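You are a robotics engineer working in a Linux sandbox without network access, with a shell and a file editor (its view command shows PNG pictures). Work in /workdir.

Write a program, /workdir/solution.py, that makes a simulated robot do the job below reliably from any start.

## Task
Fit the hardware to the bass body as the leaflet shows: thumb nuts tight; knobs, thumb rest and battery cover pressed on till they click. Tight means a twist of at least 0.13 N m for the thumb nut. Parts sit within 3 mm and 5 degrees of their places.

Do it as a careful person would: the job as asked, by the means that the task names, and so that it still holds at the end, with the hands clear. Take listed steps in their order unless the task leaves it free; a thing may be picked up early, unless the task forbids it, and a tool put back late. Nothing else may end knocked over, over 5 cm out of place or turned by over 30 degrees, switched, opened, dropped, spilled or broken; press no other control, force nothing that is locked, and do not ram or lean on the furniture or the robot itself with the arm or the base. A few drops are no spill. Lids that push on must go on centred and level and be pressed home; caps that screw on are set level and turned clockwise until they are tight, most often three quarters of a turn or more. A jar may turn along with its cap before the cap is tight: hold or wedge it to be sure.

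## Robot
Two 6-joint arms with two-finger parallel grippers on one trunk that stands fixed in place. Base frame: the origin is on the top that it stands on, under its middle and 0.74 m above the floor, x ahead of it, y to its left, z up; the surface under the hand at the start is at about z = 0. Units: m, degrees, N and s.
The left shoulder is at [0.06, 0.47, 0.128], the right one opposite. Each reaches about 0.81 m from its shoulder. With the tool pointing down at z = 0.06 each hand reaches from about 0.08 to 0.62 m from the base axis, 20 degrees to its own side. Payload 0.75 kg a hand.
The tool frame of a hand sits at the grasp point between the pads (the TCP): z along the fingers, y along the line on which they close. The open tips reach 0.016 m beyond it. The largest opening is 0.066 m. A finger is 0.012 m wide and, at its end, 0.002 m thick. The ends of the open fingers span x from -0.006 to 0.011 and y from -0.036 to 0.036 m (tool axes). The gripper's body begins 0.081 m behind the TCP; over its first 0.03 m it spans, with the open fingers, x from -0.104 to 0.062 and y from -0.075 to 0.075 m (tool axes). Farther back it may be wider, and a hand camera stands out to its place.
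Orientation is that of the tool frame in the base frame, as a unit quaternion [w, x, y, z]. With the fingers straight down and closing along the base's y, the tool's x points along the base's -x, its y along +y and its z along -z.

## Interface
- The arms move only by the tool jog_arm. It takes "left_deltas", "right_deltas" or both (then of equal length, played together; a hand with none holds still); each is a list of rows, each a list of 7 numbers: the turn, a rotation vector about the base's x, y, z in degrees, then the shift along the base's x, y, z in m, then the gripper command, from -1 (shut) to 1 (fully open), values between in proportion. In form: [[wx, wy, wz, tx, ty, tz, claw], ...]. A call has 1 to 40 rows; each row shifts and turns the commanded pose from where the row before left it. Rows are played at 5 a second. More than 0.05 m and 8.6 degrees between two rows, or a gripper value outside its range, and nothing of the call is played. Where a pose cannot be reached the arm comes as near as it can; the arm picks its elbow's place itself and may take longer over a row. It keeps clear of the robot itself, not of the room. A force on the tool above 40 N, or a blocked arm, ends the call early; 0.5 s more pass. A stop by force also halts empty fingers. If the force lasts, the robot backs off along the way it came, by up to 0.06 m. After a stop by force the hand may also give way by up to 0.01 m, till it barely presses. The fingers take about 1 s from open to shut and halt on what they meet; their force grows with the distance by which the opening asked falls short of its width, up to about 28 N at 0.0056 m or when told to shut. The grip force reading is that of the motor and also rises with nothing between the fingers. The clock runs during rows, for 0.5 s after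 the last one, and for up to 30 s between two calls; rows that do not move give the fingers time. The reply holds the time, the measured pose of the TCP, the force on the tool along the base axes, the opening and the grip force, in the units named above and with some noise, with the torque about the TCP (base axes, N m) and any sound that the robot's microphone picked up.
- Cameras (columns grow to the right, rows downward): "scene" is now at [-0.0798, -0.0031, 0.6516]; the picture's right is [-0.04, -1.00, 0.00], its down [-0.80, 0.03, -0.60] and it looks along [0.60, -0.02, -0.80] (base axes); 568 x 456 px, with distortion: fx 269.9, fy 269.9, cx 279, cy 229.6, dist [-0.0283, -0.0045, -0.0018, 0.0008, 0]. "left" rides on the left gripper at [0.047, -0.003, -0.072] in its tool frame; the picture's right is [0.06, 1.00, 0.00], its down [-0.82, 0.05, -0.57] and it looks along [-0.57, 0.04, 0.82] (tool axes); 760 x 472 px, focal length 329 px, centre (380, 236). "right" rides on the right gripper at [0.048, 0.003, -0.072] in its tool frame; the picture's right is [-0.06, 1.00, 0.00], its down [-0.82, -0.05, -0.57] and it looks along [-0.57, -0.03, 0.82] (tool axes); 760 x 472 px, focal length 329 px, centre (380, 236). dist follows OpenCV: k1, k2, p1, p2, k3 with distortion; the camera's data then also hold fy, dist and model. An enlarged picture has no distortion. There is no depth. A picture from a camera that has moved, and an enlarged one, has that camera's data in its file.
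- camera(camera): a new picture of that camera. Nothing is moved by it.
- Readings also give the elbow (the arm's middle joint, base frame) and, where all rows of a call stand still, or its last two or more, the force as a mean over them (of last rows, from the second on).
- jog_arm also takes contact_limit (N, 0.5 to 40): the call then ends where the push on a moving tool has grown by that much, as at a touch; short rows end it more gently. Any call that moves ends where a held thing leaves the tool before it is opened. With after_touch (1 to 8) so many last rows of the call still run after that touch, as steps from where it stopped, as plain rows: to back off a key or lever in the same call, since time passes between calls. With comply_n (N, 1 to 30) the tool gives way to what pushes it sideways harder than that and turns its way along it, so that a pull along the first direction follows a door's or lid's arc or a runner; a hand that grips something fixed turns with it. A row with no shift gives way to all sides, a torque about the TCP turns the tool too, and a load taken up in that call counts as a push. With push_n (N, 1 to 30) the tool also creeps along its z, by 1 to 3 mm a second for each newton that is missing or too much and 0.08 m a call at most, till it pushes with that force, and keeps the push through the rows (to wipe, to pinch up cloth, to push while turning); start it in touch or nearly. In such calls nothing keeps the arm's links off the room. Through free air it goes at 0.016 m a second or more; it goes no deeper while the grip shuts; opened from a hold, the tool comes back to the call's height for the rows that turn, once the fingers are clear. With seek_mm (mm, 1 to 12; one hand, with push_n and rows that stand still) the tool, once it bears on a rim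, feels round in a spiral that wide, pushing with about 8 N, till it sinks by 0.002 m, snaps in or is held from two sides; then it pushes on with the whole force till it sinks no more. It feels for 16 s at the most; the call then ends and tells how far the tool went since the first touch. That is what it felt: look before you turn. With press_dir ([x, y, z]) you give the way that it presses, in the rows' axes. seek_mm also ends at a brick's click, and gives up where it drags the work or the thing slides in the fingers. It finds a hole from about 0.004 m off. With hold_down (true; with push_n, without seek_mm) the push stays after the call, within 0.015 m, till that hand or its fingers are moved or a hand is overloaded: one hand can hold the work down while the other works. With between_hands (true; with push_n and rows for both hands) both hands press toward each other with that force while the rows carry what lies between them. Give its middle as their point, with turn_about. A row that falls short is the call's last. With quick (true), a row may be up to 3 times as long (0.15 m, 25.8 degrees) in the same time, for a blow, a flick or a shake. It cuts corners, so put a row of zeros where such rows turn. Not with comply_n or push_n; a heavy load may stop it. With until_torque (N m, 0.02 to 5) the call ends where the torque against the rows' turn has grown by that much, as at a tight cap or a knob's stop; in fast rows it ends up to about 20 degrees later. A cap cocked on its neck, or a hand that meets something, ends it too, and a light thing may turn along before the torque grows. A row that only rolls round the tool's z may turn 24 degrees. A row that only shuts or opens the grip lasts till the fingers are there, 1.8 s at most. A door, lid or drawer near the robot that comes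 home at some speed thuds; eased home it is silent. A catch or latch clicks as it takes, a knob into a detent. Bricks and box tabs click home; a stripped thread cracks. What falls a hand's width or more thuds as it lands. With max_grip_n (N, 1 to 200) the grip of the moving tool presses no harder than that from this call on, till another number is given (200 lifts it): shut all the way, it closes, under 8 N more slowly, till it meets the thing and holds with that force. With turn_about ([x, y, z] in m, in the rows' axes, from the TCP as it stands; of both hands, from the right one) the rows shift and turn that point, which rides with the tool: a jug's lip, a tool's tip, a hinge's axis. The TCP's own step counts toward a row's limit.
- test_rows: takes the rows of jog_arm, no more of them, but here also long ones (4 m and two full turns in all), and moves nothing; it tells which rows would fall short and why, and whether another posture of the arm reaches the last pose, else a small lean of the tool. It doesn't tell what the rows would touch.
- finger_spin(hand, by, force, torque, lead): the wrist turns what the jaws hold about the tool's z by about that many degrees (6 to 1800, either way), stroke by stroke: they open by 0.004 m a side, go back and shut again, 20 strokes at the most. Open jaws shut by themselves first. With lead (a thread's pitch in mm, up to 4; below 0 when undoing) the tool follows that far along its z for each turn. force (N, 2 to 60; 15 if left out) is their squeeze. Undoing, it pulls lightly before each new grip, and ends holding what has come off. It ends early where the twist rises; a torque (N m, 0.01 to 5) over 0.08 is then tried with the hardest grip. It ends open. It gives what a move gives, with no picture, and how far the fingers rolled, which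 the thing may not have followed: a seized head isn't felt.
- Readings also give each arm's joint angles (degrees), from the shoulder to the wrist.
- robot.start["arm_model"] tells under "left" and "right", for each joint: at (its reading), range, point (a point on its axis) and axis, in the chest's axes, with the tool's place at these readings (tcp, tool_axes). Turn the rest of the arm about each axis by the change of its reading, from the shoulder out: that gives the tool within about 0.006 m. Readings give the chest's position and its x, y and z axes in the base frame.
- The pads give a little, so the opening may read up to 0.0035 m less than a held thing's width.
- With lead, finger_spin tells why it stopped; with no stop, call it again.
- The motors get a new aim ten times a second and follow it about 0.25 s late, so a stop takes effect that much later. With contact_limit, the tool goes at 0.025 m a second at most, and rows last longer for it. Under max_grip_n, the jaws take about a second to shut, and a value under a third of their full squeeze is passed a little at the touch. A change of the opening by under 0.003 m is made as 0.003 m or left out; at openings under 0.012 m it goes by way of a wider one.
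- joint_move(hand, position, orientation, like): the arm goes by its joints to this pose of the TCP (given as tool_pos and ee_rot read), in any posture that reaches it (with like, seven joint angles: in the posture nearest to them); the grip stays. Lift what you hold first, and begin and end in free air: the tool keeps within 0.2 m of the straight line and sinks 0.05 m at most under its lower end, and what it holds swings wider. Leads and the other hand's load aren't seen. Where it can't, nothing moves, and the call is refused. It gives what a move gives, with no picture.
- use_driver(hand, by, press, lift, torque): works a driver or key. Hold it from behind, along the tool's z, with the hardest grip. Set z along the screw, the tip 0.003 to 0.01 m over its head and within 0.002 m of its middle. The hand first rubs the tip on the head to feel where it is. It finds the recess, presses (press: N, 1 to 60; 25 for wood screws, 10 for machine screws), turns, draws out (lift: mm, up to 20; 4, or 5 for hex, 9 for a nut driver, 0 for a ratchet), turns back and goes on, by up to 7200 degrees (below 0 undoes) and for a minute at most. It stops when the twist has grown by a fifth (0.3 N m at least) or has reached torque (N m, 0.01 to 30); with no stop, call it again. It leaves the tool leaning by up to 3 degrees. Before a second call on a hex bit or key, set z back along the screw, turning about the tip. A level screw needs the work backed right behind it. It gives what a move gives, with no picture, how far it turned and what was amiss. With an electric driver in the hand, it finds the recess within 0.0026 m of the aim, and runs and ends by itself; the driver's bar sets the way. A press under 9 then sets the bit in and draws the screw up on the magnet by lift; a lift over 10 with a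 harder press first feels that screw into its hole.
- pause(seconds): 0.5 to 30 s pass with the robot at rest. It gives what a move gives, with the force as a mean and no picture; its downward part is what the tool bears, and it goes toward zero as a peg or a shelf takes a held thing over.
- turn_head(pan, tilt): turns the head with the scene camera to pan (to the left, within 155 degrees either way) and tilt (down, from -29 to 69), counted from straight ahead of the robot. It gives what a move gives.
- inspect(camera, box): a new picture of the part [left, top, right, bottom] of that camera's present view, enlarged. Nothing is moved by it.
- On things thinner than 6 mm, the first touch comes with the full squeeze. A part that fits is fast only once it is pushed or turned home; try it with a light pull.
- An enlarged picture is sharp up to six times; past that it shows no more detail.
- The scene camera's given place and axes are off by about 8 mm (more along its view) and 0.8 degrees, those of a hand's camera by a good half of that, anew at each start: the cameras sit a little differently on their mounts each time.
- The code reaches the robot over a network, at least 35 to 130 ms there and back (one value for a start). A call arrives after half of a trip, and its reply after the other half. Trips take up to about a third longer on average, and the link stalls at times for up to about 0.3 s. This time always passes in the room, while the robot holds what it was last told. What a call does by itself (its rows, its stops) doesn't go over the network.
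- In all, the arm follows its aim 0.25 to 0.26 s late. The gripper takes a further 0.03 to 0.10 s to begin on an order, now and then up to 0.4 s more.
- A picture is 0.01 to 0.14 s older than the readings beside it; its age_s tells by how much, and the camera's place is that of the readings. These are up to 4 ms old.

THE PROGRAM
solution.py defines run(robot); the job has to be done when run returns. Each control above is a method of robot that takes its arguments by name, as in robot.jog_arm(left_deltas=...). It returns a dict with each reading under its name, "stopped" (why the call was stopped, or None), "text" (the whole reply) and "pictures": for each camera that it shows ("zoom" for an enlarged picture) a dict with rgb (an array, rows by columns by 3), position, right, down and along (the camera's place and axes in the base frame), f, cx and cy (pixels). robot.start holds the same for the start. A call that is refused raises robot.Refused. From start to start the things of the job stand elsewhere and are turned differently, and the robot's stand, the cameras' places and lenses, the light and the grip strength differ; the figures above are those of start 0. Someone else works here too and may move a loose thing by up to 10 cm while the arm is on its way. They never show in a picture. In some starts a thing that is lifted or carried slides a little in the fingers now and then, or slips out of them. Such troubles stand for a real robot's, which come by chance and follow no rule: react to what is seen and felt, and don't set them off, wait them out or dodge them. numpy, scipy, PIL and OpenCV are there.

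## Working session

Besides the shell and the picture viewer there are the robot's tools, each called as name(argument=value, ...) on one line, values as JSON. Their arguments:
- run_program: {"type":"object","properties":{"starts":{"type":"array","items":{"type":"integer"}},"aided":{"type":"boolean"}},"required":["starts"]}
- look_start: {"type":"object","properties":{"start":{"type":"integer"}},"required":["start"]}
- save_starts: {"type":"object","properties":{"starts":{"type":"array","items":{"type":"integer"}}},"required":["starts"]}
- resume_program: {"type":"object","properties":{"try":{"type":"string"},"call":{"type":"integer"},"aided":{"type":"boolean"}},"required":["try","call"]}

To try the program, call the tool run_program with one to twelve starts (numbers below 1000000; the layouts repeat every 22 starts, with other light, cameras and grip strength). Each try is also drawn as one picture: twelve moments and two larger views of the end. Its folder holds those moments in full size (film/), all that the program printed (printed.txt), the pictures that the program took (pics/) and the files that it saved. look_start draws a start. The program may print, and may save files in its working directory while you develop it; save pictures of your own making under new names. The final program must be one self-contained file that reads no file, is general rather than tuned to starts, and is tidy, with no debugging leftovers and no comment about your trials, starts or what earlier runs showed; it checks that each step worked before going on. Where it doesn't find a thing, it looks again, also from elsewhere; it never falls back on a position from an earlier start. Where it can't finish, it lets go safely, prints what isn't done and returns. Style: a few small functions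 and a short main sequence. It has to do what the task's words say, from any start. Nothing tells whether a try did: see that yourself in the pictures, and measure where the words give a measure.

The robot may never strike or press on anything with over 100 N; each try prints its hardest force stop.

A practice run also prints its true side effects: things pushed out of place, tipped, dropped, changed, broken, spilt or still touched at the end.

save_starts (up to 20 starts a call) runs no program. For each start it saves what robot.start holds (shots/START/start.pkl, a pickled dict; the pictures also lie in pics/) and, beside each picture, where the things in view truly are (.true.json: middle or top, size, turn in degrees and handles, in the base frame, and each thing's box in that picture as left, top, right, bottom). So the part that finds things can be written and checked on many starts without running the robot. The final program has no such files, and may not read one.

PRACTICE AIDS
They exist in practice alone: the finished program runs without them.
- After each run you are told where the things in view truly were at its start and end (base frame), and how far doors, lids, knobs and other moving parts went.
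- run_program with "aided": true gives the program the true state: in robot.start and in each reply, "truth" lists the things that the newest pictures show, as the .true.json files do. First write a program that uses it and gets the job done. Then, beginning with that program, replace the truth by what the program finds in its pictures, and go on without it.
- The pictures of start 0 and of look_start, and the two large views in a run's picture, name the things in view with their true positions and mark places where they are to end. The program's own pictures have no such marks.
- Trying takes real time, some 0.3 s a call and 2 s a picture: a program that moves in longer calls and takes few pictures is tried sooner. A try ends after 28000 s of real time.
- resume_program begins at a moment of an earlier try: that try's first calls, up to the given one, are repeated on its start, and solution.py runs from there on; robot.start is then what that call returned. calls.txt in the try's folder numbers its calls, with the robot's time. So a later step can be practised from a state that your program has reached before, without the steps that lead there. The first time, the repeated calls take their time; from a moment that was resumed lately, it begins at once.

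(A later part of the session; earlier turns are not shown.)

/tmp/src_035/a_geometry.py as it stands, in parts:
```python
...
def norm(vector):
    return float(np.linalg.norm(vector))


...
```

run_program(starts=[44,65,75,77,79,80,81,82,92,93,95,96])

```text
start 44: the program ran to its end; ended at 2007 s after 969 calls; force stops 0; side effects: none; picture: runs/035_start44/film.png
truly, at the start (base frame, m): bass body middle [0.379, 0.005, 0.028], turned -90.0 degrees; pickup middle [0.262, 0.397, 0.014], turned -105.0 degrees; pickup middle [0.397, 0.438, 0.014], turned 21.0 degrees; preamp module middle [0.596, 0.351, 0.009], turned -68.0 degrees; block battery middle [0.57, 0.476, 0.009], turned -88.0 degrees; bridge plate middle [0.384, -0.313, 0.006], turned -78.0 degrees; saddle middle [0.358, -0.389, 0.009], turned -141.0 degrees; saddle middle [0.319, -0.449, 0.009], turned -68.0 degrees; saddle middle [0.493, -0.273, 0.009], turned 152.0 degrees; saddle middle [0.319, -0.553, 0.009], turned 113.0 degrees; control plate middle [0.103, -0.216, 0.016], turned -54.0 degrees; battery cover middle [0.664, 0.175, 0.006], turned 88.0 degrees; thumb rest middle [0.292, 0.265, 0.008], turned -115.0 degrees; dome knob middle [0.159, 0.258, 0.009], turned 24.0 degrees; dome knob middle [0.34, 0.247, 0.009], turned -77.0 degrees; dome knob middle [0.655, 0.408, 0.009], turned 101.0 degrees
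truly, at the end (base frame, m): bass body middle [0.371, -0.003, 0.028], turned -93.0 degrees; pickup middle [0.377, 0.03, 0.04], turned -92.0 degrees; pickup middle [0.373, -0.054, 0.04], turned -92.0 degrees; block battery middle [0.47, -0.073, 0.027], turned -93.0 degrees; bridge plate middle [0.369, -0.146, 0.046], turned -93.0 degrees; saddle middle [0.359, -0.145, 0.053], turned -93.0 degrees; saddle middle [0.379, -0.146, 0.053], turned -93.0 degrees; saddle middle [0.34, -0.145, 0.053], turned 88.0 degrees; saddle middle [0.398, -0.147, 0.053], turned -93.0 degrees; control plate middle [0.27, -0.088, 0.044], turned -93.0 degrees; battery cover middle [0.47, -0.073, 0.043], turned 87.0 degrees; thumb rest middle [0.446, 0.012, 0.048], turned 87.0 degrees; dome knob middle [0.27, -0.088, 0.059], turned 114.0 degrees; dome knob middle [0.272, -0.05, 0.059], turned 131.0 degrees; dome knob middle [0.268, -0.126, 0.059], turned -85.0 degrees; thumb nut middle [0.267, -0.16, 0.056], turned 173.0 degrees
The thumb nut is tight at 0.23 N m.
The thumb nut is tight at 0.22 N m.
The thumb nut is tight at 0.23 N m.
The thumb nut is tight at 0.23 N m.
The knob has clicked.
The knob has clicked.
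The knob has clicked.
The thumb rest has clicked.
The battery cover has clicked.
All parts are fitted.

start 65: the program ran to its end; ended at 2140 s after 1047 calls; force stops 0; side effects: none; picture: runs/035_start65/film.png
truly, at the start (base frame, m): bass body middle [0.371, -0.001, 0.028], turned -87.0 degrees; pickup middle [0.478, 0.291, 0.014], turned -21.0 degrees; pickup middle [0.32, 0.32, 0.014], turned -99.0 degrees; preamp module middle [0.47, 0.381, 0.009], turned 166.0 degrees; block battery middle [0.171, 0.171, 0.009], turned -177.0 degrees; bridge plate middle [0.363, -0.286, 0.006], turned -102.0 degrees; saddle middle [0.343, -0.512, 0.009], turned 106.0 degrees; saddle middle [0.572, -0.252, 0.009], turned 18.0 degrees; saddle middle [0.154, -0.322, 0.009], turned 22.0 degrees; saddle middle [0.523, -0.401, 0.009], turned 60.0 degrees; control plate middle [0.214, -0.473, 0.016], turned 114.0 degrees; battery cover middle [0.509, 0.455, 0.006], turned 35.0 degrees; thumb rest middle [0.135, 0.018, 0.008], turned 2.0 degrees; dome knob middle [0.211, 0.331, 0.009], turned -83.0 degrees; dome knob middle [0.589, 0.246, 0.009], turned 64.0 degrees; dome knob middle [0.36, 0.418, 0.009], turned 21.0 degrees
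truly, at the end (base frame, m): bass body middle [0.361, 0.003, 0.028], turned -84.0 degrees; pickup middle [0.362, 0.037, 0.04], turned 96.0 degrees; pickup middle [0.372, -0.047, 0.04], turned 96.0 degrees; bridge plate middle [0.381, -0.139, 0.046], turned -84.0 degrees; saddle middle [0.409, -0.136, 0.053], turned 95.0 degrees; saddle middle [0.352, -0.142, 0.053], turned 96.0 degrees; saddle middle [0.372, -0.14, 0.053], turned -84.0 degrees; saddle middle [0.39, -0.138, 0.053], turned 96.0 degrees; control plate middle [0.275, -0.096, 0.044], turned 96.0 degrees; battery cover middle [0.47, -0.052, 0.043], turned 96.0 degrees; thumb rest middle [0.433, 0.029, 0.048], turned 96.0 degrees; dome knob middle [0.271, -0.058, 0.059], turned 133.0 degrees; dome knob middle [0.275, -0.096, 0.059], turned -175.0 degrees; dome knob middle [0.279, -0.134, 0.059], turned 13.0 degrees; thumb nut middle [0.267, -0.025, 0.056], turned -176.0 degrees; thumb nut middle [0.438, -0.133, 0.053], turned -68.0 degrees
The thumb nut is tight at 0.22 N m.
The thumb nut is tight at 0.27 N m.
The thumb nut is tight at 0.27 N m.
The thumb nut is tight at 0.27 N m.
The knob has clicked.
The knob has clicked.
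The knob has clicked.
The thumb rest has clicked.
Trying again with the battery cover: the hand does not get there
Trying again with the battery cover: the battery cover is not at its place
The battery cover has clicked.
All parts are fitted.

start 75: the program ran to its end; ended at 2030 s after 1000 calls; force stops 0; side effects: none; picture: runs/035_start75/film.png
truly, at the start (base frame, m): bass body middle [0.325, 0.047, 0.028], turned -89.0 degrees; pickup middle [0.343, 0.385, 0.014], turned -8.0 degrees; pickup middle [0.066, 0.27, 0.014], turned -56.0 degrees; preamp module middle [0.58, 0.269, 0.009], turned 172.0 degrees; block battery middle [0.474, 0.331, 0.009], turned 18.0 degrees; bridge plate middle [0.346, -0.236, 0.006], turned -91.0 degrees; saddle middle [0.077, -0.15, 0.009], turned -2.0 degrees; saddle middle [0.213, -0.255, 0.009], turned -21.0 degrees; saddle middle [0.264, -0.348, 0.009], turned -3.0 degrees; saddle middle [0.505, -0.248, 0.009], turned 146.0 degrees; control plate middle [0.098, -0.317, 0.016], turned -146.0 degrees; battery cover middle [0.48, 0.4, 0.006], turned -19.0 degrees; thumb rest middle [0.332, 0.491, 0.008], turned -30.0 degrees; dome knob middle [0.247, 0.387, 0.009], turned -24.0 degrees; dome knob middle [0.405, 0.528, 0.009], turned -110.0 degrees; dome knob middle [0.235, 0.517, 0.009], turned 164.0 degrees
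truly, at the end (base frame, m): bass body middle [0.316, 0.034, 0.028], turned -92.0 degrees; pickup middle [0.322, 0.068, 0.04], turned 88.0 degrees; pickup middle [0.319, -0.017, 0.04], turned 88.0 degrees; block battery middle [0.416, -0.034, 0.027], turned -92.0 degrees; bridge plate middle [0.315, -0.108, 0.046], turned -92.0 degrees; saddle middle [0.305, -0.107, 0.053], turned -92.0 degrees; saddle middle [0.286, -0.107, 0.053], turned -92.0 degrees; saddle middle [0.343, -0.109, 0.053], turned -92.0 degrees; saddle middle [0.324, -0.108, 0.053], turned -92.0 degrees; control plate middle [0.216, -0.051, 0.044], turned 88.0 degrees; battery cover middle [0.416, -0.034, 0.043], turned -92.0 degrees; thumb rest middle [0.391, 0.051, 0.048], turned -92.0 degrees; dome knob middle [0.218, -0.013, 0.059], turned -118.0 degrees; dome knob middle [0.215, -0.089, 0.059], turned -170.0 degrees; dome knob middle [0.216, -0.051, 0.059], turned 71.0 degrees; thumb nut middle [0.257, -0.107, 0.053], turned 88.0 degrees
Trying again with the battery: the battery is not where it was
Trying again with the battery: stopped in row 7 (left hand): the held thing left the tool; the commanded pose is now the measured one
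The thumb nut is tight at 0.24 N m.
The thumb nut is tight at 0.27 N m.
The thumb nut is tight at 0.27 N m.
The thumb nut is tight at 0.23 N m.
The knob has clicked.
The knob has clicked.
The knob has clicked.
The thumb rest has clicked.
The battery cover has clicked.
All parts are fitted.

start 77: the program ran to its end; ended at 2411 s after 1197 calls; force stops 0; side effects: none; picture: runs/035_start77/film.png
truly, at the start (base frame, m): bass body middle [0.287, 0.023, 0.028], turned 0.0 degrees; pickup middle [0.373, 0.241, 0.014], turned 149.0 degrees; pickup middle [0.382, 0.399, 0.014], turned 173.0 degrees; preamp module middle [0.216, 0.293, 0.009], turned -35.0 degrees; block battery middle [0.556, 0.237, 0.009], turned -17.0 degrees; bridge plate middle [0.419, -0.186, 0.006], turned -80.0 degrees; saddle middle [0.38, -0.468, 0.009], turned 60.0 degrees; saddle middle [0.146, -0.349, 0.009], turned -73.0 degrees; saddle middle [0.528, -0.514, 0.009], turned -101.0 degrees; saddle middle [0.394, -0.307, 0.009], turned -143.0 degrees; control plate middle [0.144, -0.23, 0.016], turned -173.0 degrees; battery cover middle [0.573, 0.336, 0.006], turned 50.0 degrees; thumb rest middle [0.481, 0.317, 0.008], turned 89.0 degrees; dome knob middle [0.467, 0.245, 0.009], turned 168.0 degrees; dome knob middle [0.538, 0.423, 0.009], turned -122.0 degrees; dome knob middle [0.671, 0.238, 0.009], turned 133.0 degrees
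truly, at the end (base frame, m): bass body middle [0.264, -0.005, 0.028], turned 9.0 degrees; pickup middle [0.231, -0.006, 0.04], turned -170.0 degrees; pickup middle [0.314, 0.009, 0.04], turned -171.0 degrees; bridge plate middle [0.405, 0.023, 0.046], turned 9.0 degrees; saddle middle [0.404, 0.032, 0.053], turned 9.0 degrees; saddle middle [0.407, 0.014, 0.053], turned -171.0 degrees; saddle middle [0.4, 0.051, 0.053], turned -171.0 degrees; saddle middle [0.41, -0.005, 0.053], turned -170.0 degrees; control plate middle [0.369, -0.085, 0.044], turned -171.0 degrees; battery cover middle [0.312, 0.107, 0.043], turned -171.0 degrees; thumb rest middle [0.234, 0.066, 0.048], turned -171.0 degrees; dome knob middle [0.331, -0.091, 0.059], turned -63.0 degrees; dome knob middle [0.406, -0.079, 0.059], turned -99.0 degrees; dome knob middle [0.369, -0.085, 0.059], turned 20.0 degrees; thumb nut middle [0.439, -0.073, 0.056], turned 157.0 degrees; thumb nut middle [0.297, -0.097, 0.056], turned 38.0 degrees
Trying again with the battery: the battery is not where it was
The thumb nut is tight at 0.28 N m.
The thumb nut is tight at 0.22 N m.
Trying again with the thumb nut: the body is not where it was
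The thumb nut is tight at 0.25 N m.
Trying again with the thumb nut: stopped in row 7 (right hand): the held thing left the tool; the commanded pose is now the measured one
The thumb nut is tight at 0.25 N m.
The knob has clicked.
The knob has clicked.
The knob has clicked.
The thumb rest has clicked.
The battery cover has clicked.
All parts are fitted.

start 79: the program ran to its end; ended at 1999 s after 1051 calls; force stops 0; side effects: none; picture: runs/035_start79/film.png
truly, at the start (base frame, m): bass body middle [0.344, 0.041, 0.028], turned -91.0 degrees; pickup middle [0.217, 0.33, 0.014], turned -135.0 degrees; pickup middle [0.232, 0.44, 0.014], turned 74.0 degrees; preamp module middle [0.373, 0.387, 0.009], turned -167.0 degrees; block battery middle [0.664, 0.47, 0.009], turned 133.0 degrees; bridge plate middle [0.41, -0.258, 0.006], turned 173.0 degrees; saddle middle [0.475, -0.25, 0.009], turned -63.0 degrees; saddle middle [0.579, -0.404, 0.009], turned 178.0 degrees; saddle middle [0.388, -0.386, 0.009], turned -115.0 degrees; saddle middle [0.508, -0.325, 0.009], turned 76.0 degrees; control plate middle [0.292, -0.314, 0.016], turned -86.0 degrees; battery cover middle [0.578, 0.292, 0.006], turned -24.0 degrees; thumb rest middle [0.359, 0.321, 0.008], turned -25.0 degrees; dome knob middle [0.43, 0.294, 0.009], turned 153.0 degrees; dome knob middle [0.484, 0.414, 0.009], turned 154.0 degrees; dome knob middle [0.347, 0.498, 0.009], turned 40.0 degrees
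truly, at the end (base frame, m): bass body middle [0.336, 0.03, 0.028], turned -93.0 degrees; pickup middle [0.343, 0.063, 0.04], turned -93.0 degrees; pickup middle [0.338, -0.022, 0.04], turned 87.0 degrees; block battery middle [0.434, -0.04, 0.027], turned -93.0 degrees; bridge plate middle [0.332, -0.113, 0.046], turned 87.0 degrees; saddle middle [0.304, -0.111, 0.053], turned 87.0 degrees; saddle middle [0.361, -0.114, 0.053], turned 87.0 degrees; saddle middle [0.323, -0.112, 0.053], turned -93.0 degrees; saddle middle [0.342, -0.113, 0.053], turned 87.0 degrees; control plate middle [0.235, -0.053, 0.044], turned -93.0 degrees; battery cover middle [0.435, -0.041, 0.043], turned -93.0 degrees; thumb rest middle [0.411, 0.045, 0.048], turned -93.0 degrees; dome knob middle [0.237, -0.015, 0.059], turned 59.0 degrees; dome knob middle [0.235, -0.053, 0.059], turned 61.0 degrees; dome knob middle [0.233, -0.091, 0.059], turned -27.0 degrees; thumb nut middle [0.39, -0.116, 0.053], turned -74.0 degrees
The thumb nut is tight at 0.29 N m.
The thumb nut is tight at 0.23 N m.
The thumb nut is tight at 0.28 N m.
The thumb nut is tight at 0.23 N m.
The knob has clicked.
The knob has clicked.
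The knob has clicked.
The thumb rest has clicked.
The battery cover has clicked.
All parts are fitted.

start 80: the program ran to its end; ended at 2365 s after 1193 calls; force stops 0; side effects: none; picture: runs/035_start80/film.png
truly, at the start (base frame, m): bass body middle [0.287, 0.022, 0.028], turned -171.0 degrees; pickup middle [0.397, 0.239, 0.014], turned -99.0 degrees; pickup middle [0.345, 0.417, 0.014], turned -64.0 degrees; preamp module middle [0.336, 0.323, 0.009], turned 25.0 degrees; block battery middle [0.245, 0.326, 0.009], turned -52.0 degrees; bridge plate middle [0.379, -0.293, 0.006], turned -158.0 degrees; saddle middle [0.548, -0.438, 0.009], turned -148.0 degrees; saddle middle [0.533, -0.343, 0.009], turned -66.0 degrees; saddle middle [0.581, -0.388, 0.009], turned -164.0 degrees; saddle middle [0.3, -0.184, 0.009], turned -117.0 degrees; control plate middle [0.259, -0.401, 0.016], turned 63.0 degrees; battery cover middle [0.556, 0.445, 0.006], turned 55.0 degrees; thumb rest middle [0.617, 0.254, 0.008], turned -46.0 degrees; dome knob middle [0.526, 0.227, 0.009], turned -27.0 degrees; dome knob middle [0.495, 0.36, 0.009], turned -157.0 degrees; dome knob middle [0.499, 0.285, 0.009], turned -132.0 degrees
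truly, at the end (base frame, m): bass body middle [0.284, 0.007, 0.028], turned -164.0 degrees; pickup middle [0.318, 0.013, 0.04], turned -164.0 degrees; pickup middle [0.237, -0.011, 0.04], turned -164.0 degrees; block battery middle [0.25, -0.109, 0.027], turned -164.0 degrees; bridge plate middle [0.149, -0.038, 0.046], turned -164.0 degrees; saddle middle [0.156, -0.065, 0.053], turned 16.0 degrees; saddle middle [0.146, -0.028, 0.053], turned 17.0 degrees; saddle middle [0.151, -0.047, 0.053], turned 17.0 degrees; saddle middle [0.14, -0.01, 0.053], turned -164.0 degrees; control plate middle [0.171, 0.074, 0.044], turned -164.0 degrees; battery cover middle [0.25, -0.109, 0.043], turned -164.0 degrees; thumb rest middle [0.323, -0.059, 0.048], turned 16.0 degrees; dome knob middle [0.208, 0.085, 0.059], turned -163.0 degrees; dome knob middle [0.135, 0.064, 0.059], turned -169.0 degrees; dome knob middle [0.171, 0.074, 0.059], turned 123.0 degrees; thumb nut middle [0.241, 0.095, 0.056], turned 173.0 degrees
Trying again with the battery: the battery is not where it was
The thumb nut is tight at 0.26 N m.
The thumb nut is tight at 0.25 N m.
Trying again with the thumb nut: the thumb nut does not get tight
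The thumb nut is tight at 0.25 N m.
The thumb nut is tight at 0.24 N m.
The knob has clicked.
The knob has clicked.
The knob has clicked.
The thumb rest has clicked.
The battery cover has clicked.
All parts are fitted.

start 81: the program ran to its end; ended at 2121 s after 1025 calls; force stops 0; side effects: none; picture: runs/035_start81/film.png
truly, at the start (base frame, m): bass body middle [0.261, 0.005, 0.028], turned 81.0 degrees; pickup middle [0.435, 0.333, 0.014], turned -165.0 degrees; pickup middle [0.47, 0.465, 0.014], turned 159.0 degrees; preamp module middle [0.212, 0.276, 0.009], turned 49.0 degrees; block battery middle [0.617, 0.243, 0.009], turned 163.0 degrees; bridge plate middle [0.357, -0.274, 0.006], turned -99.0 degrees; saddle middle [0.529, -0.49, 0.009], turned 12.0 degrees; saddle middle [0.437, -0.392, 0.009], turned -52.0 degrees; saddle middle [0.477, -0.47, 0.009], turned -11.0 degrees; saddle middle [0.617, -0.293, 0.009], turned -19.0 degrees; control plate middle [0.264, -0.424, 0.016], turned -5.0 degrees; battery cover middle [0.295, 0.375, 0.006], turned 11.0 degrees; thumb rest middle [0.524, 0.257, 0.008], turned -31.0 degrees; dome knob middle [0.599, 0.4, 0.009], turned 53.0 degrees; dome knob middle [0.354, 0.327, 0.009], turned 1.0 degrees; dome knob middle [0.223, 0.331, 0.009], turned -157.0 degrees
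truly, at the end (base frame, m): bass body middle [0.256, 0.01, 0.028], turned 82.0 degrees; pickup middle [0.247, -0.023, 0.04], turned -98.0 degrees; pickup middle [0.259, 0.06, 0.04], turned 82.0 degrees; bridge plate middle [0.272, 0.152, 0.046], turned 82.0 degrees; saddle middle [0.244, 0.155, 0.053], turned 82.0 degrees; saddle middle [0.281, 0.15, 0.053], turned 82.0 degrees; saddle middle [0.263, 0.153, 0.053], turned 82.0 degrees; saddle middle [0.3, 0.147, 0.053], turned -98.0 degrees; control plate middle [0.365, 0.084, 0.044], turned 82.0 degrees; battery cover middle [0.164, 0.088, 0.043], turned -98.0 degrees; thumb rest middle [0.18, 0.001, 0.048], turned -98.0 degrees; dome knob middle [0.37, 0.122, 0.059], turned -75.0 degrees; dome knob middle [0.359, 0.047, 0.059], turned -128.0 degrees; dome knob middle [0.365, 0.084, 0.059], turned 104.0 degrees; thumb nut middle [0.355, 0.013, 0.056], turned 24.0 degrees; thumb nut middle [0.375, 0.156, 0.056], turned -160.0 degrees
Trying again with the control plate: the control plate is not where it was
The thumb nut is tight at 0.22 N m.
The thumb nut is tight at 0.24 N m.
The thumb nut is tight at 0.25 N m.
The thumb nut is tight at 0.25 N m.
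The knob has clicked.
The knob has clicked.
The knob has clicked.
The thumb rest has clicked.
The battery cover has clicked.
All parts are fitted.

start 82: the program ran to its end; ended at 1705 s after 893 calls; force stops 0; side effects: none; picture: runs/035_start82/film.png
truly, at the start (base frame, m): bass body middle [0.289, 0.02, 0.028], turned -90.0 degrees; pickup middle [0.327, 0.283, 0.014], turned 76.0 degrees; pickup middle [0.227, 0.392, 0.014], turned 95.0 degrees; preamp module middle [0.547, 0.39, 0.009], turned 20.0 degrees; block battery middle [0.546, 0.293, 0.009], turned 37.0 degrees; bridge plate middle [0.407, -0.305, 0.006], turned -8.0 degrees; saddle middle [0.505, -0.249, 0.009], turned 130.0 degrees; saddle middle [0.099, -0.248, 0.009], turned 74.0 degrees; saddle middle [0.471, -0.093, 0.009], turned -116.0 degrees; saddle middle [0.218, -0.466, 0.009], turned -174.0 degrees; control plate middle [0.287, -0.515, 0.016], turned -178.0 degrees; battery cover middle [0.506, 0.173, 0.006], turned -92.0 degrees; thumb rest middle [0.116, 0.256, 0.008], turned -107.0 degrees; dome knob middle [0.477, 0.248, 0.009], turned 20.0 degrees; dome knob middle [0.423, 0.413, 0.009], turned 7.0 degrees; dome knob middle [0.468, 0.324, 0.009], turned -56.0 degrees
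truly, at the end (base frame, m): bass body middle [0.286, 0.015, 0.028], turned -91.0 degrees; pickup middle [0.291, 0.049, 0.04], turned 89.0 degrees; pickup middle [0.29, -0.036, 0.04], turned 89.0 degrees; bridge plate middle [0.288, -0.127, 0.046], turned -91.0 degrees; saddle middle [0.298, -0.127, 0.053], turned -91.0 degrees; saddle middle [0.26, -0.126, 0.053], turned 89.0 degrees; saddle middle [0.279, -0.127, 0.053], turned 89.0 degrees; saddle middle [0.317, -0.128, 0.053], turned -91.0 degrees; control plate middle [0.189, -0.072, 0.044], turned -91.0 degrees; battery cover middle [0.388, -0.051, 0.043], turned 89.0 degrees; thumb rest middle [0.361, 0.033, 0.048], turned -91.0 degrees; dome knob middle [0.189, -0.034, 0.059], turned -98.0 degrees; dome knob middle [0.188, -0.11, 0.059], turned 60.0 degrees; dome knob middle [0.189, -0.072, 0.059], turned -164.0 degrees; thumb nut middle [0.231, -0.127, 0.053], turned 76.0 degrees; thumb nut middle [0.189, 0.0, 0.056], turned -97.0 degrees
The thumb nut is tight at 0.22 N m.
The thumb nut is tight at 0.22 N m.
The thumb nut is tight at 0.24 N m.
The thumb nut is tight at 0.25 N m.
The knob has clicked.
The knob has clicked.
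The knob has clicked.
The thumb rest has clicked.
The battery cover has clicked.
All parts are fitted.

start 92: the program ran to its end; ended at 2204 s after 1092 calls; force stops 1, the hardest at 40 N; side effects: none; picture: runs/035_start92/film.png
truly, at the start (base frame, m): bass body middle [0.298, -0.005, 0.028], turned -3.0 degrees; pickup middle [0.541, 0.418, 0.014], turned 111.0 degrees; pickup middle [0.308, 0.29, 0.014], turned -135.0 degrees; preamp module middle [0.349, 0.202, 0.009], turned -163.0 degrees; block battery middle [0.281, 0.438, 0.009], turned -114.0 degrees; bridge plate middle [0.457, -0.282, 0.006], turned 92.0 degrees; saddle middle [0.353, -0.48, 0.009], turned 75.0 degrees; saddle middle [0.151, -0.222, 0.009], turned -117.0 degrees; saddle middle [0.206, -0.242, 0.009], turned -85.0 degrees; saddle middle [0.535, -0.352, 0.009], turned 13.0 degrees; control plate middle [0.227, -0.413, 0.016], turned -109.0 degrees; battery cover middle [0.607, 0.256, 0.006], turned -82.0 degrees; thumb rest middle [0.15, 0.249, 0.008], turned -159.0 degrees; dome knob middle [0.414, 0.358, 0.009], turned -59.0 degrees; dome knob middle [0.552, 0.321, 0.009], turned -28.0 degrees; dome knob middle [0.4, 0.45, 0.009], turned -120.0 degrees
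truly, at the end (base frame, m): bass body middle [0.293, -0.008, 0.028], turned -5.0 degrees; pickup middle [0.344, -0.009, 0.04], turned -5.0 degrees; pickup middle [0.259, -0.001, 0.04], turned 175.0 degrees; bridge plate middle [0.436, -0.017, 0.046], turned 175.0 degrees; saddle middle [0.439, 0.011, 0.053], turned 175.0 degrees; saddle middle [0.438, -0.007, 0.053], turned -5.0 degrees; saddle middle [0.434, -0.045, 0.053], turned 175.0 degrees; saddle middle [0.435, -0.026, 0.053], turned -6.0 degrees; control plate middle [0.373, -0.112, 0.044], turned 175.0 degrees; battery cover middle [0.367, 0.088, 0.043], turned 175.0 degrees; thumb rest middle [0.281, 0.068, 0.048], turned 175.0 degrees; dome knob middle [0.336, -0.108, 0.059], turned -66.0 degrees; dome knob middle [0.373, -0.112, 0.059], turned -90.0 degrees; dome knob middle [0.411, -0.115, 0.059], turned -124.0 degrees; thumb nut middle [0.441, 0.041, 0.053], turned 157.0 degrees; thumb nut middle [0.302, -0.106, 0.056], turned 54.0 degrees
Trying again with the pickup: stopped in row 12 (left hand): the held thing left the tool; the commanded pose is now the measured one
Trying again with the pickup: the pickup lies otherwise than was thought
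The thumb nut is tight at 0.24 N m.
The thumb nut is tight at 0.26 N m.
The thumb nut is tight at 0.25 N m.
Trying again with the thumb nut: stopped in row 4 (left hand): the force on the tool passed its limit at 40 N (the readings are from after the stop); the commanded pose is now the measured one
The thumb nut is tight at 0.25 N m.
The knob has clicked.
The knob has clicked.
The knob has clicked.
The thumb rest has clicked.
Trying again with the battery cover: the battery cover lies too deep in the fingers
The battery cover has clicked.
All parts are fitted.

start 93: the program ran to its end; ended at 1952 s after 935 calls; force stops 0; side effects: none; picture: runs/035_start93/film.png
truly, at the start (base frame, m): bass body middle [0.367, -0.019, 0.028], turned -87.0 degrees; pickup middle [0.278, 0.248, 0.014], turned -113.0 degrees; pickup middle [0.293, 0.352, 0.014], turned -114.0 degrees; preamp module middle [0.394, 0.45, 0.009], turned 139.0 degrees; block battery middle [0.275, 0.47, 0.009], turned -85.0 degrees; bridge plate middle [0.517, -0.444, 0.006], turned 127.0 degrees; saddle middle [0.156, -0.12, 0.009], turned 79.0 degrees; saddle middle [0.402, -0.499, 0.009], turned -166.0 degrees; saddle middle [0.671, -0.334, 0.009], turned 45.0 degrees; saddle middle [0.325, -0.408, 0.009], turned 43.0 degrees; control plate middle [0.255, -0.527, 0.016], turned -114.0 degrees; battery cover middle [0.496, 0.359, 0.006], turned 148.0 degrees; thumb rest middle [0.425, 0.265, 0.008], turned 6.0 degrees; dome knob middle [0.079, 0.151, 0.009], turned 62.0 degrees; dome knob middle [0.544, 0.241, 0.009], turned -141.0 degrees; dome knob middle [0.374, 0.225, 0.009], turned -97.0 degrees
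truly, at the end (base frame, m): bass body middle [0.362, -0.023, 0.028], turned -87.0 degrees; pickup middle [0.365, 0.011, 0.04], turned -87.0 degrees; pickup middle [0.369, -0.073, 0.04], turned 93.0 degrees; bridge plate middle [0.374, -0.165, 0.046], turned 93.0 degrees; saddle middle [0.346, -0.166, 0.053], turned 93.0 degrees; saddle middle [0.403, -0.163, 0.053], turned 93.0 degrees; saddle middle [0.384, -0.164, 0.053], turned -87.0 degrees; saddle middle [0.365, -0.165, 0.053], turned 93.0 degrees; control plate middle [0.27, -0.116, 0.044], turned -87.0 degrees; battery cover middle [0.468, -0.083, 0.043], turned -87.0 degrees; thumb rest middle [0.436, 0.0, 0.048], turned -87.0 degrees; dome knob middle [0.269, -0.078, 0.059], turned 65.0 degrees; dome knob middle [0.272, -0.154, 0.059], turned -76.0 degrees; dome knob middle [0.27, -0.116, 0.059], turned -128.0 degrees; thumb nut middle [0.267, -0.045, 0.056], turned 75.0 degrees; thumb nut middle [0.432, -0.162, 0.053], turned 128.0 degrees
Trying again with the pickup: the pickup is not where it was
The thumb nut is tight at 0.27 N m.
The thumb nut is tight at 0.25 N m.
The thumb nut is tight at 0.23 N m.
The thumb nut is tight at 0.26 N m.
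The knob has clicked.
The knob has clicked.
The knob has clicked.
The thumb rest has clicked.
The battery cover has clicked.
All parts are fitted.

start 95: the program ran to its end; ended at 1824 s after 909 calls; force stops 0; side effects: none; picture: runs/035_start95/film.png
truly, at the start (base frame, m): bass body middle [0.307, 0.054, 0.028], turned -176.0 degrees; pickup middle [0.161, 0.311, 0.014], turned -48.0 degrees; pickup middle [0.236, 0.453, 0.014], turned 66.0 degrees; preamp module middle [0.482, 0.339, 0.009], turned 153.0 degrees; block battery middle [0.351, 0.24, 0.009], turned 6.0 degrees; bridge plate middle [0.431, -0.193, 0.006], turned 106.0 degrees; saddle middle [0.607, -0.335, 0.009], turned -145.0 degrees; saddle middle [0.409, -0.341, 0.009], turned 101.0 degrees; saddle middle [0.275, -0.321, 0.009], turned 119.0 degrees; saddle middle [0.368, -0.472, 0.009], turned -131.0 degrees; control plate middle [0.101, -0.208, 0.016], turned 31.0 degrees; battery cover middle [0.536, 0.472, 0.006], turned -90.0 degrees; dome knob middle [0.583, 0.329, 0.009], turned -153.0 degrees; dome knob middle [0.612, 0.191, 0.009], turned 47.0 degrees; dome knob middle [0.36, 0.347, 0.009], turned 82.0 degrees; thumb nut middle [0.443, -0.265, 0.008], turned 79.0 degrees
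truly, at the end (base frame, m): bass body middle [0.303, 0.061, 0.028], turned -179.0 degrees; pickup middle [0.337, 0.057, 0.04], turned -179.0 degrees; pickup middle [0.253, 0.055, 0.04], turned 1.0 degrees; bridge plate middle [0.16, 0.054, 0.046], turned -179.0 degrees; saddle middle [0.161, 0.025, 0.053], turned 2.0 degrees; saddle middle [0.16, 0.063, 0.053], turned -179.0 degrees; saddle middle [0.159, 0.082, 0.053], turned 1.0 degrees; saddle middle [0.16, 0.044, 0.053], turned 1.0 degrees; control plate middle [0.211, 0.156, 0.044], turned -179.0 degrees; battery cover middle [0.24, -0.043, 0.043], turned -179.0 degrees; thumb rest middle [0.323, -0.013, 0.048], turned 1.0 degrees; dome knob middle [0.173, 0.155, 0.059], turned 61.0 degrees; dome knob middle [0.211, 0.156, 0.059], turned 139.0 degrees; dome knob middle [0.249, 0.157, 0.059], turned -69.0 degrees; thumb nut middle [0.14, 0.155, 0.056], turned 59.0 degrees; thumb nut middle [0.159, 0.112, 0.053], turned -36.0 degrees
The thumb nut is tight at 0.23 N m.
The thumb nut is tight at 0.23 N m.
The thumb nut is tight at 0.23 N m.
The thumb nut is tight at 0.23 N m.
The knob has clicked.
The knob has clicked.
The knob has clicked.
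The thumb rest has clicked.
The battery cover has clicked.
All parts are fitted.

start 96: the program ran to its end; ended at 2319 s after 1182 calls; force stops 0; side effects: none; picture: runs/035_start96/film.png
truly, at the start (base frame, m): bass body middle [0.277, -0.025, 0.028], turned -3.0 degrees; pickup middle [0.25, 0.465, 0.014], turned 106.0 degrees; pickup middle [0.255, 0.282, 0.014], turned -59.0 degrees; preamp module middle [0.526, 0.199, 0.009], turned -170.0 degrees; block battery middle [0.428, 0.358, 0.009], turned -29.0 degrees; bridge plate middle [0.4, -0.318, 0.006], turned -83.0 degrees; saddle middle [0.428, -0.411, 0.009], turned 87.0 degrees; saddle middle [0.5, -0.48, 0.009], turned 41.0 degrees; saddle middle [0.439, -0.502, 0.009], turned -53.0 degrees; saddle middle [0.572, -0.366, 0.009], turned 102.0 degrees; control plate middle [0.226, -0.384, 0.016], turned 149.0 degrees; battery cover middle [0.457, 0.285, 0.006], turned 69.0 degrees; thumb rest middle [0.374, 0.234, 0.008], turned 30.0 degrees; dome knob middle [0.647, 0.412, 0.009], turned 61.0 degrees; dome knob middle [0.551, 0.282, 0.009], turned 28.0 degrees; dome knob middle [0.395, 0.448, 0.009], turned 140.0 degrees
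truly, at the end (base frame, m): bass body middle [0.269, -0.029, 0.028], turned -5.0 degrees; pickup middle [0.321, -0.029, 0.04], turned -5.0 degrees; pickup middle [0.236, -0.021, 0.04], turned 175.0 degrees; bridge plate middle [0.413, -0.038, 0.046], turned -5.0 degrees; saddle middle [0.412, -0.047, 0.053], turned 175.0 degrees; saddle middle [0.414, -0.028, 0.053], turned 175.0 degrees; saddle middle [0.416, -0.009, 0.053], turned -6.0 degrees; saddle middle [0.409, -0.066, 0.053], turned 175.0 degrees; control plate middle [0.349, -0.133, 0.044], turned 175.0 degrees; battery cover middle [0.344, 0.067, 0.043], turned 175.0 degrees; thumb rest middle [0.258, 0.047, 0.048], turned -6.0 degrees; dome knob middle [0.387, -0.136, 0.059], turned -150.0 degrees; dome knob middle [0.311, -0.13, 0.059], turned 29.0 degrees; dome knob middle [0.349, -0.133, 0.059], turned 137.0 degrees; thumb nut middle [0.418, 0.02, 0.053], turned 69.0 degrees; thumb nut middle [0.421, -0.14, 0.056], turned 53.0 degrees
The thumb nut is tight at 0.25 N m.
The thumb nut is tight at 0.24 N m.
The thumb nut is tight at 0.22 N m.
Trying again with the thumb nut: the hand does not get there
Trying again with the thumb nut: the hand does not get there
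Trying again with the thumb nut: the hand does not get there
Trying again with the thumb nut: the hand does not get there
The thumb nut is tight at 0.25 N m.
The knob has clicked.
The knob has clicked.
The knob has clicked.
The thumb rest has clicked.
The battery cover has clicked.
All parts are fitted.
```

```bash
cd /workdir && python3 - <<'E'
import cv2,glob,numpy as np,os,json
print(cv2.imread(sorted(glob.glob('runs/035_start77/film/*'))[-1]).shape, os.listdir('runs/035_start77'))
# pickup, bridge, control, cover, rest, knobs, saddles, nuts as reported (mm)
E={44:((371,-3,-93),dict(pickup=[(377,30),(373,-54)],battery=[(470,-73)],bridge=[(369,-146)],saddle=[(359,-145),(379,-146),(340,-145),(398,-147)],control=[(270,-88)],cover=[(470,-73)],rest=[(446,12)],knob=[(270,-88),(272,-50),(268,-126)],nut=[(267,-160)])),
65:((361,3,-84),dict(pickup=[(362,37),(372,-47)],bridge=[(381,-139)],saddle=[(409,-136),(352,-142),(372,-140),(390,-138)],control=[(275,-96)],cover=[(470,-52)],rest=[(433,29)],knob=[(271,-58),(275,-96),(279,-134)],nut=[(267,-25),(438,-133)])),
75:((316,34,-92),dict(pickup=[(322,68),(319,-17)],battery=[(416,-34)],bridge=[(315,-108)],saddle=[(305,-107),(286,-107),(343,-109),(324,-108)],control=[(216,-51)],cover=[(416,-34)],rest=[(391,51)],knob=[(218,-13),(215,-89),(216,-51)],nut=[(257,-107)])),
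77:((264,-5,9),dict(pickup=[(231,-6),(314,9)],bridge=[(405,23)],saddle=[(404,32),(407,14),(400,51),(410,-5)],control=[(369,-85)],cover=[(312,107)],rest=[(234,66)],knob=[(331,-91),(406,-79),(369,-85)],nut=[(439,-73),(297,-97)])),
79:((336,30,-93),dict(pickup=[(343,63),(338,-22)],battery=[(434,-40)],bridge=[(332,-113)],saddle=[(304,-111),(361,-114),(323,-112),(342,-113)],control=[(235,-53)],cover=[(435,-41)],rest=[(411,45)],knob=[(237,-15),(235,-53),(233,-91)],nut=[(390,-116)])),
80:((284,7,-164),dict(pickup=[(318,13),(237,-11)],battery=[(250,-109)],bridge=[(149,-38)],saddle=[(156,-65),(146,-28),(151,-47),(140,-10)],control=[(171,74)],cover=[(250,-109)],rest=[(323,-59)],knob=[(208,85),(135,64),(171,74)],nut=[(241,95)])),
81:((256,10,82),dict(pickup=[(247,-23),(259,60)],bridge=[(272,152)],saddle=[(244,155),(281,150),(263,153),(300,147)],control=[(365,84)],cover=[(164,88)],rest=[(180,1)],knob=[(370,122),(359,47),(365,84)],nut=[(355,13),(375,156)])),
82:((286,15,-91),dict(pickup=[(291,49),(290,-36)],bridge=[(288,-127)],saddle=[(298,-127),(260,-126),(279,-127),(317,-128)],control=[(189,-72)],cover=[(388,-51)],rest=[(361,33)],knob=[(189,-34),(188,-110),(189,-72)],nut=[(231,-127),(189,0)])),
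92:((293,-8,-5),dict(pickup=[(344,-9),(259,-1)],bridge=[(436,-17)],saddle=[(439,11),(438,-7),(434,-45),(435,-26)],control=[(373,-112)],cover=[(367,88)],rest=[(281,68)],knob=[(336,-108),(373,-112),(411,-115)],nut=[(441,41),(302,-106)])),
93:((362,-23,-87),dict(pickup=[(365,11),(369,-73)],bridge=[(374,-165)],saddle=[(346,-166),(403,-163),(384,-164),(365,-165)],control=[(270,-116)],cover=[(468,-83)],rest=[(436,0)],knob=[(269,-78),(272,-154),(270,-116)],nut=[(267,-45),(432,-162)])),
95:((303,61,-179),dict(pickup=[(337,57),(253,55)],bridge=[(160,54)],saddle=[(161,25),(160,63),(159,82),(160,44)],control=[(211,156)],cover=[(240,-43)],rest=[(323,-13)],knob=[(173,155),(211,156),(249,157)],nut=[(140,155),(159,112)])),
96:((269,-29,-5),dict(pickup=[(321,-29),(236,-21)],bridge=[(413,-38)],saddle=[(412,-47),(414,-28),(416,-9),(409,-66)],control=[(349,-133)],cover=[(344,67)],rest=[(258,47)],knob=[(387,-136),(311,-130),(349,-133)],nut=[(418,20),(421,-140)]))}
P=dict(pickup=[(0,0),(85,0)],battery=[(99,98)],bridge=[(177,0)],saddle=[(177,y) for y in(-28.5,-9.5,9.5,28.5)],control=[(123,-101)],cover=[(99,98)],rest=[(15,70)],knob=[(85,-101),(123,-101),(161,-101)],nut=[(51,-101),(195,-101),(177,-58),(177,58)])
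for s,((x,y,a),d) in E.items():
    c,sn=np.cos(np.radians(a)),np.sin(np.radians(a)); R=np.array([[c,-sn],[sn,c]])
    print(s,'worst miss mm %.1f'%max(min(np.linalg.norm((np.array(p)-[x,y])@R+[34,-4]-q) for q in P[k]) for k in d for p in d[k]))
ims=[]
for s in E:
    im=cv2.imread(sorted(glob.glob(f'runs/035_start{s}/film/*'))[-1]); h,w=im.shape[:2]
    im=cv2.resize(im[int(.22*h):int(.70*h),int(.28*w):int(.72*w)],(480,420),interpolation=cv2.INTER_CUBIC); cv2.putText(im,str(s),(5,20),0,0.7,(0,255,0),2); ims.append(im)
cv2.imwrite('/tmp/m.png',np.vstack([np.hstack(ims[i:i+4]) for i in (0,4,8)]))
E
```

```text
(400, 640, 3) ['film', 'calls.txt', 'solution.py', 'printed.txt', 'pics', 'film.png']
44 worst miss mm 2.1
65 worst miss mm 1.7
75 worst miss mm 1.8
77 worst miss mm 2.7
79 worst miss mm 1.4
80 worst miss mm 2.2
81 worst miss mm 1.2
82 worst miss mm 1.8
92 worst miss mm 1.4
93 worst miss mm 1.6
95 worst miss mm 1.5
96 worst miss mm 1.7
```

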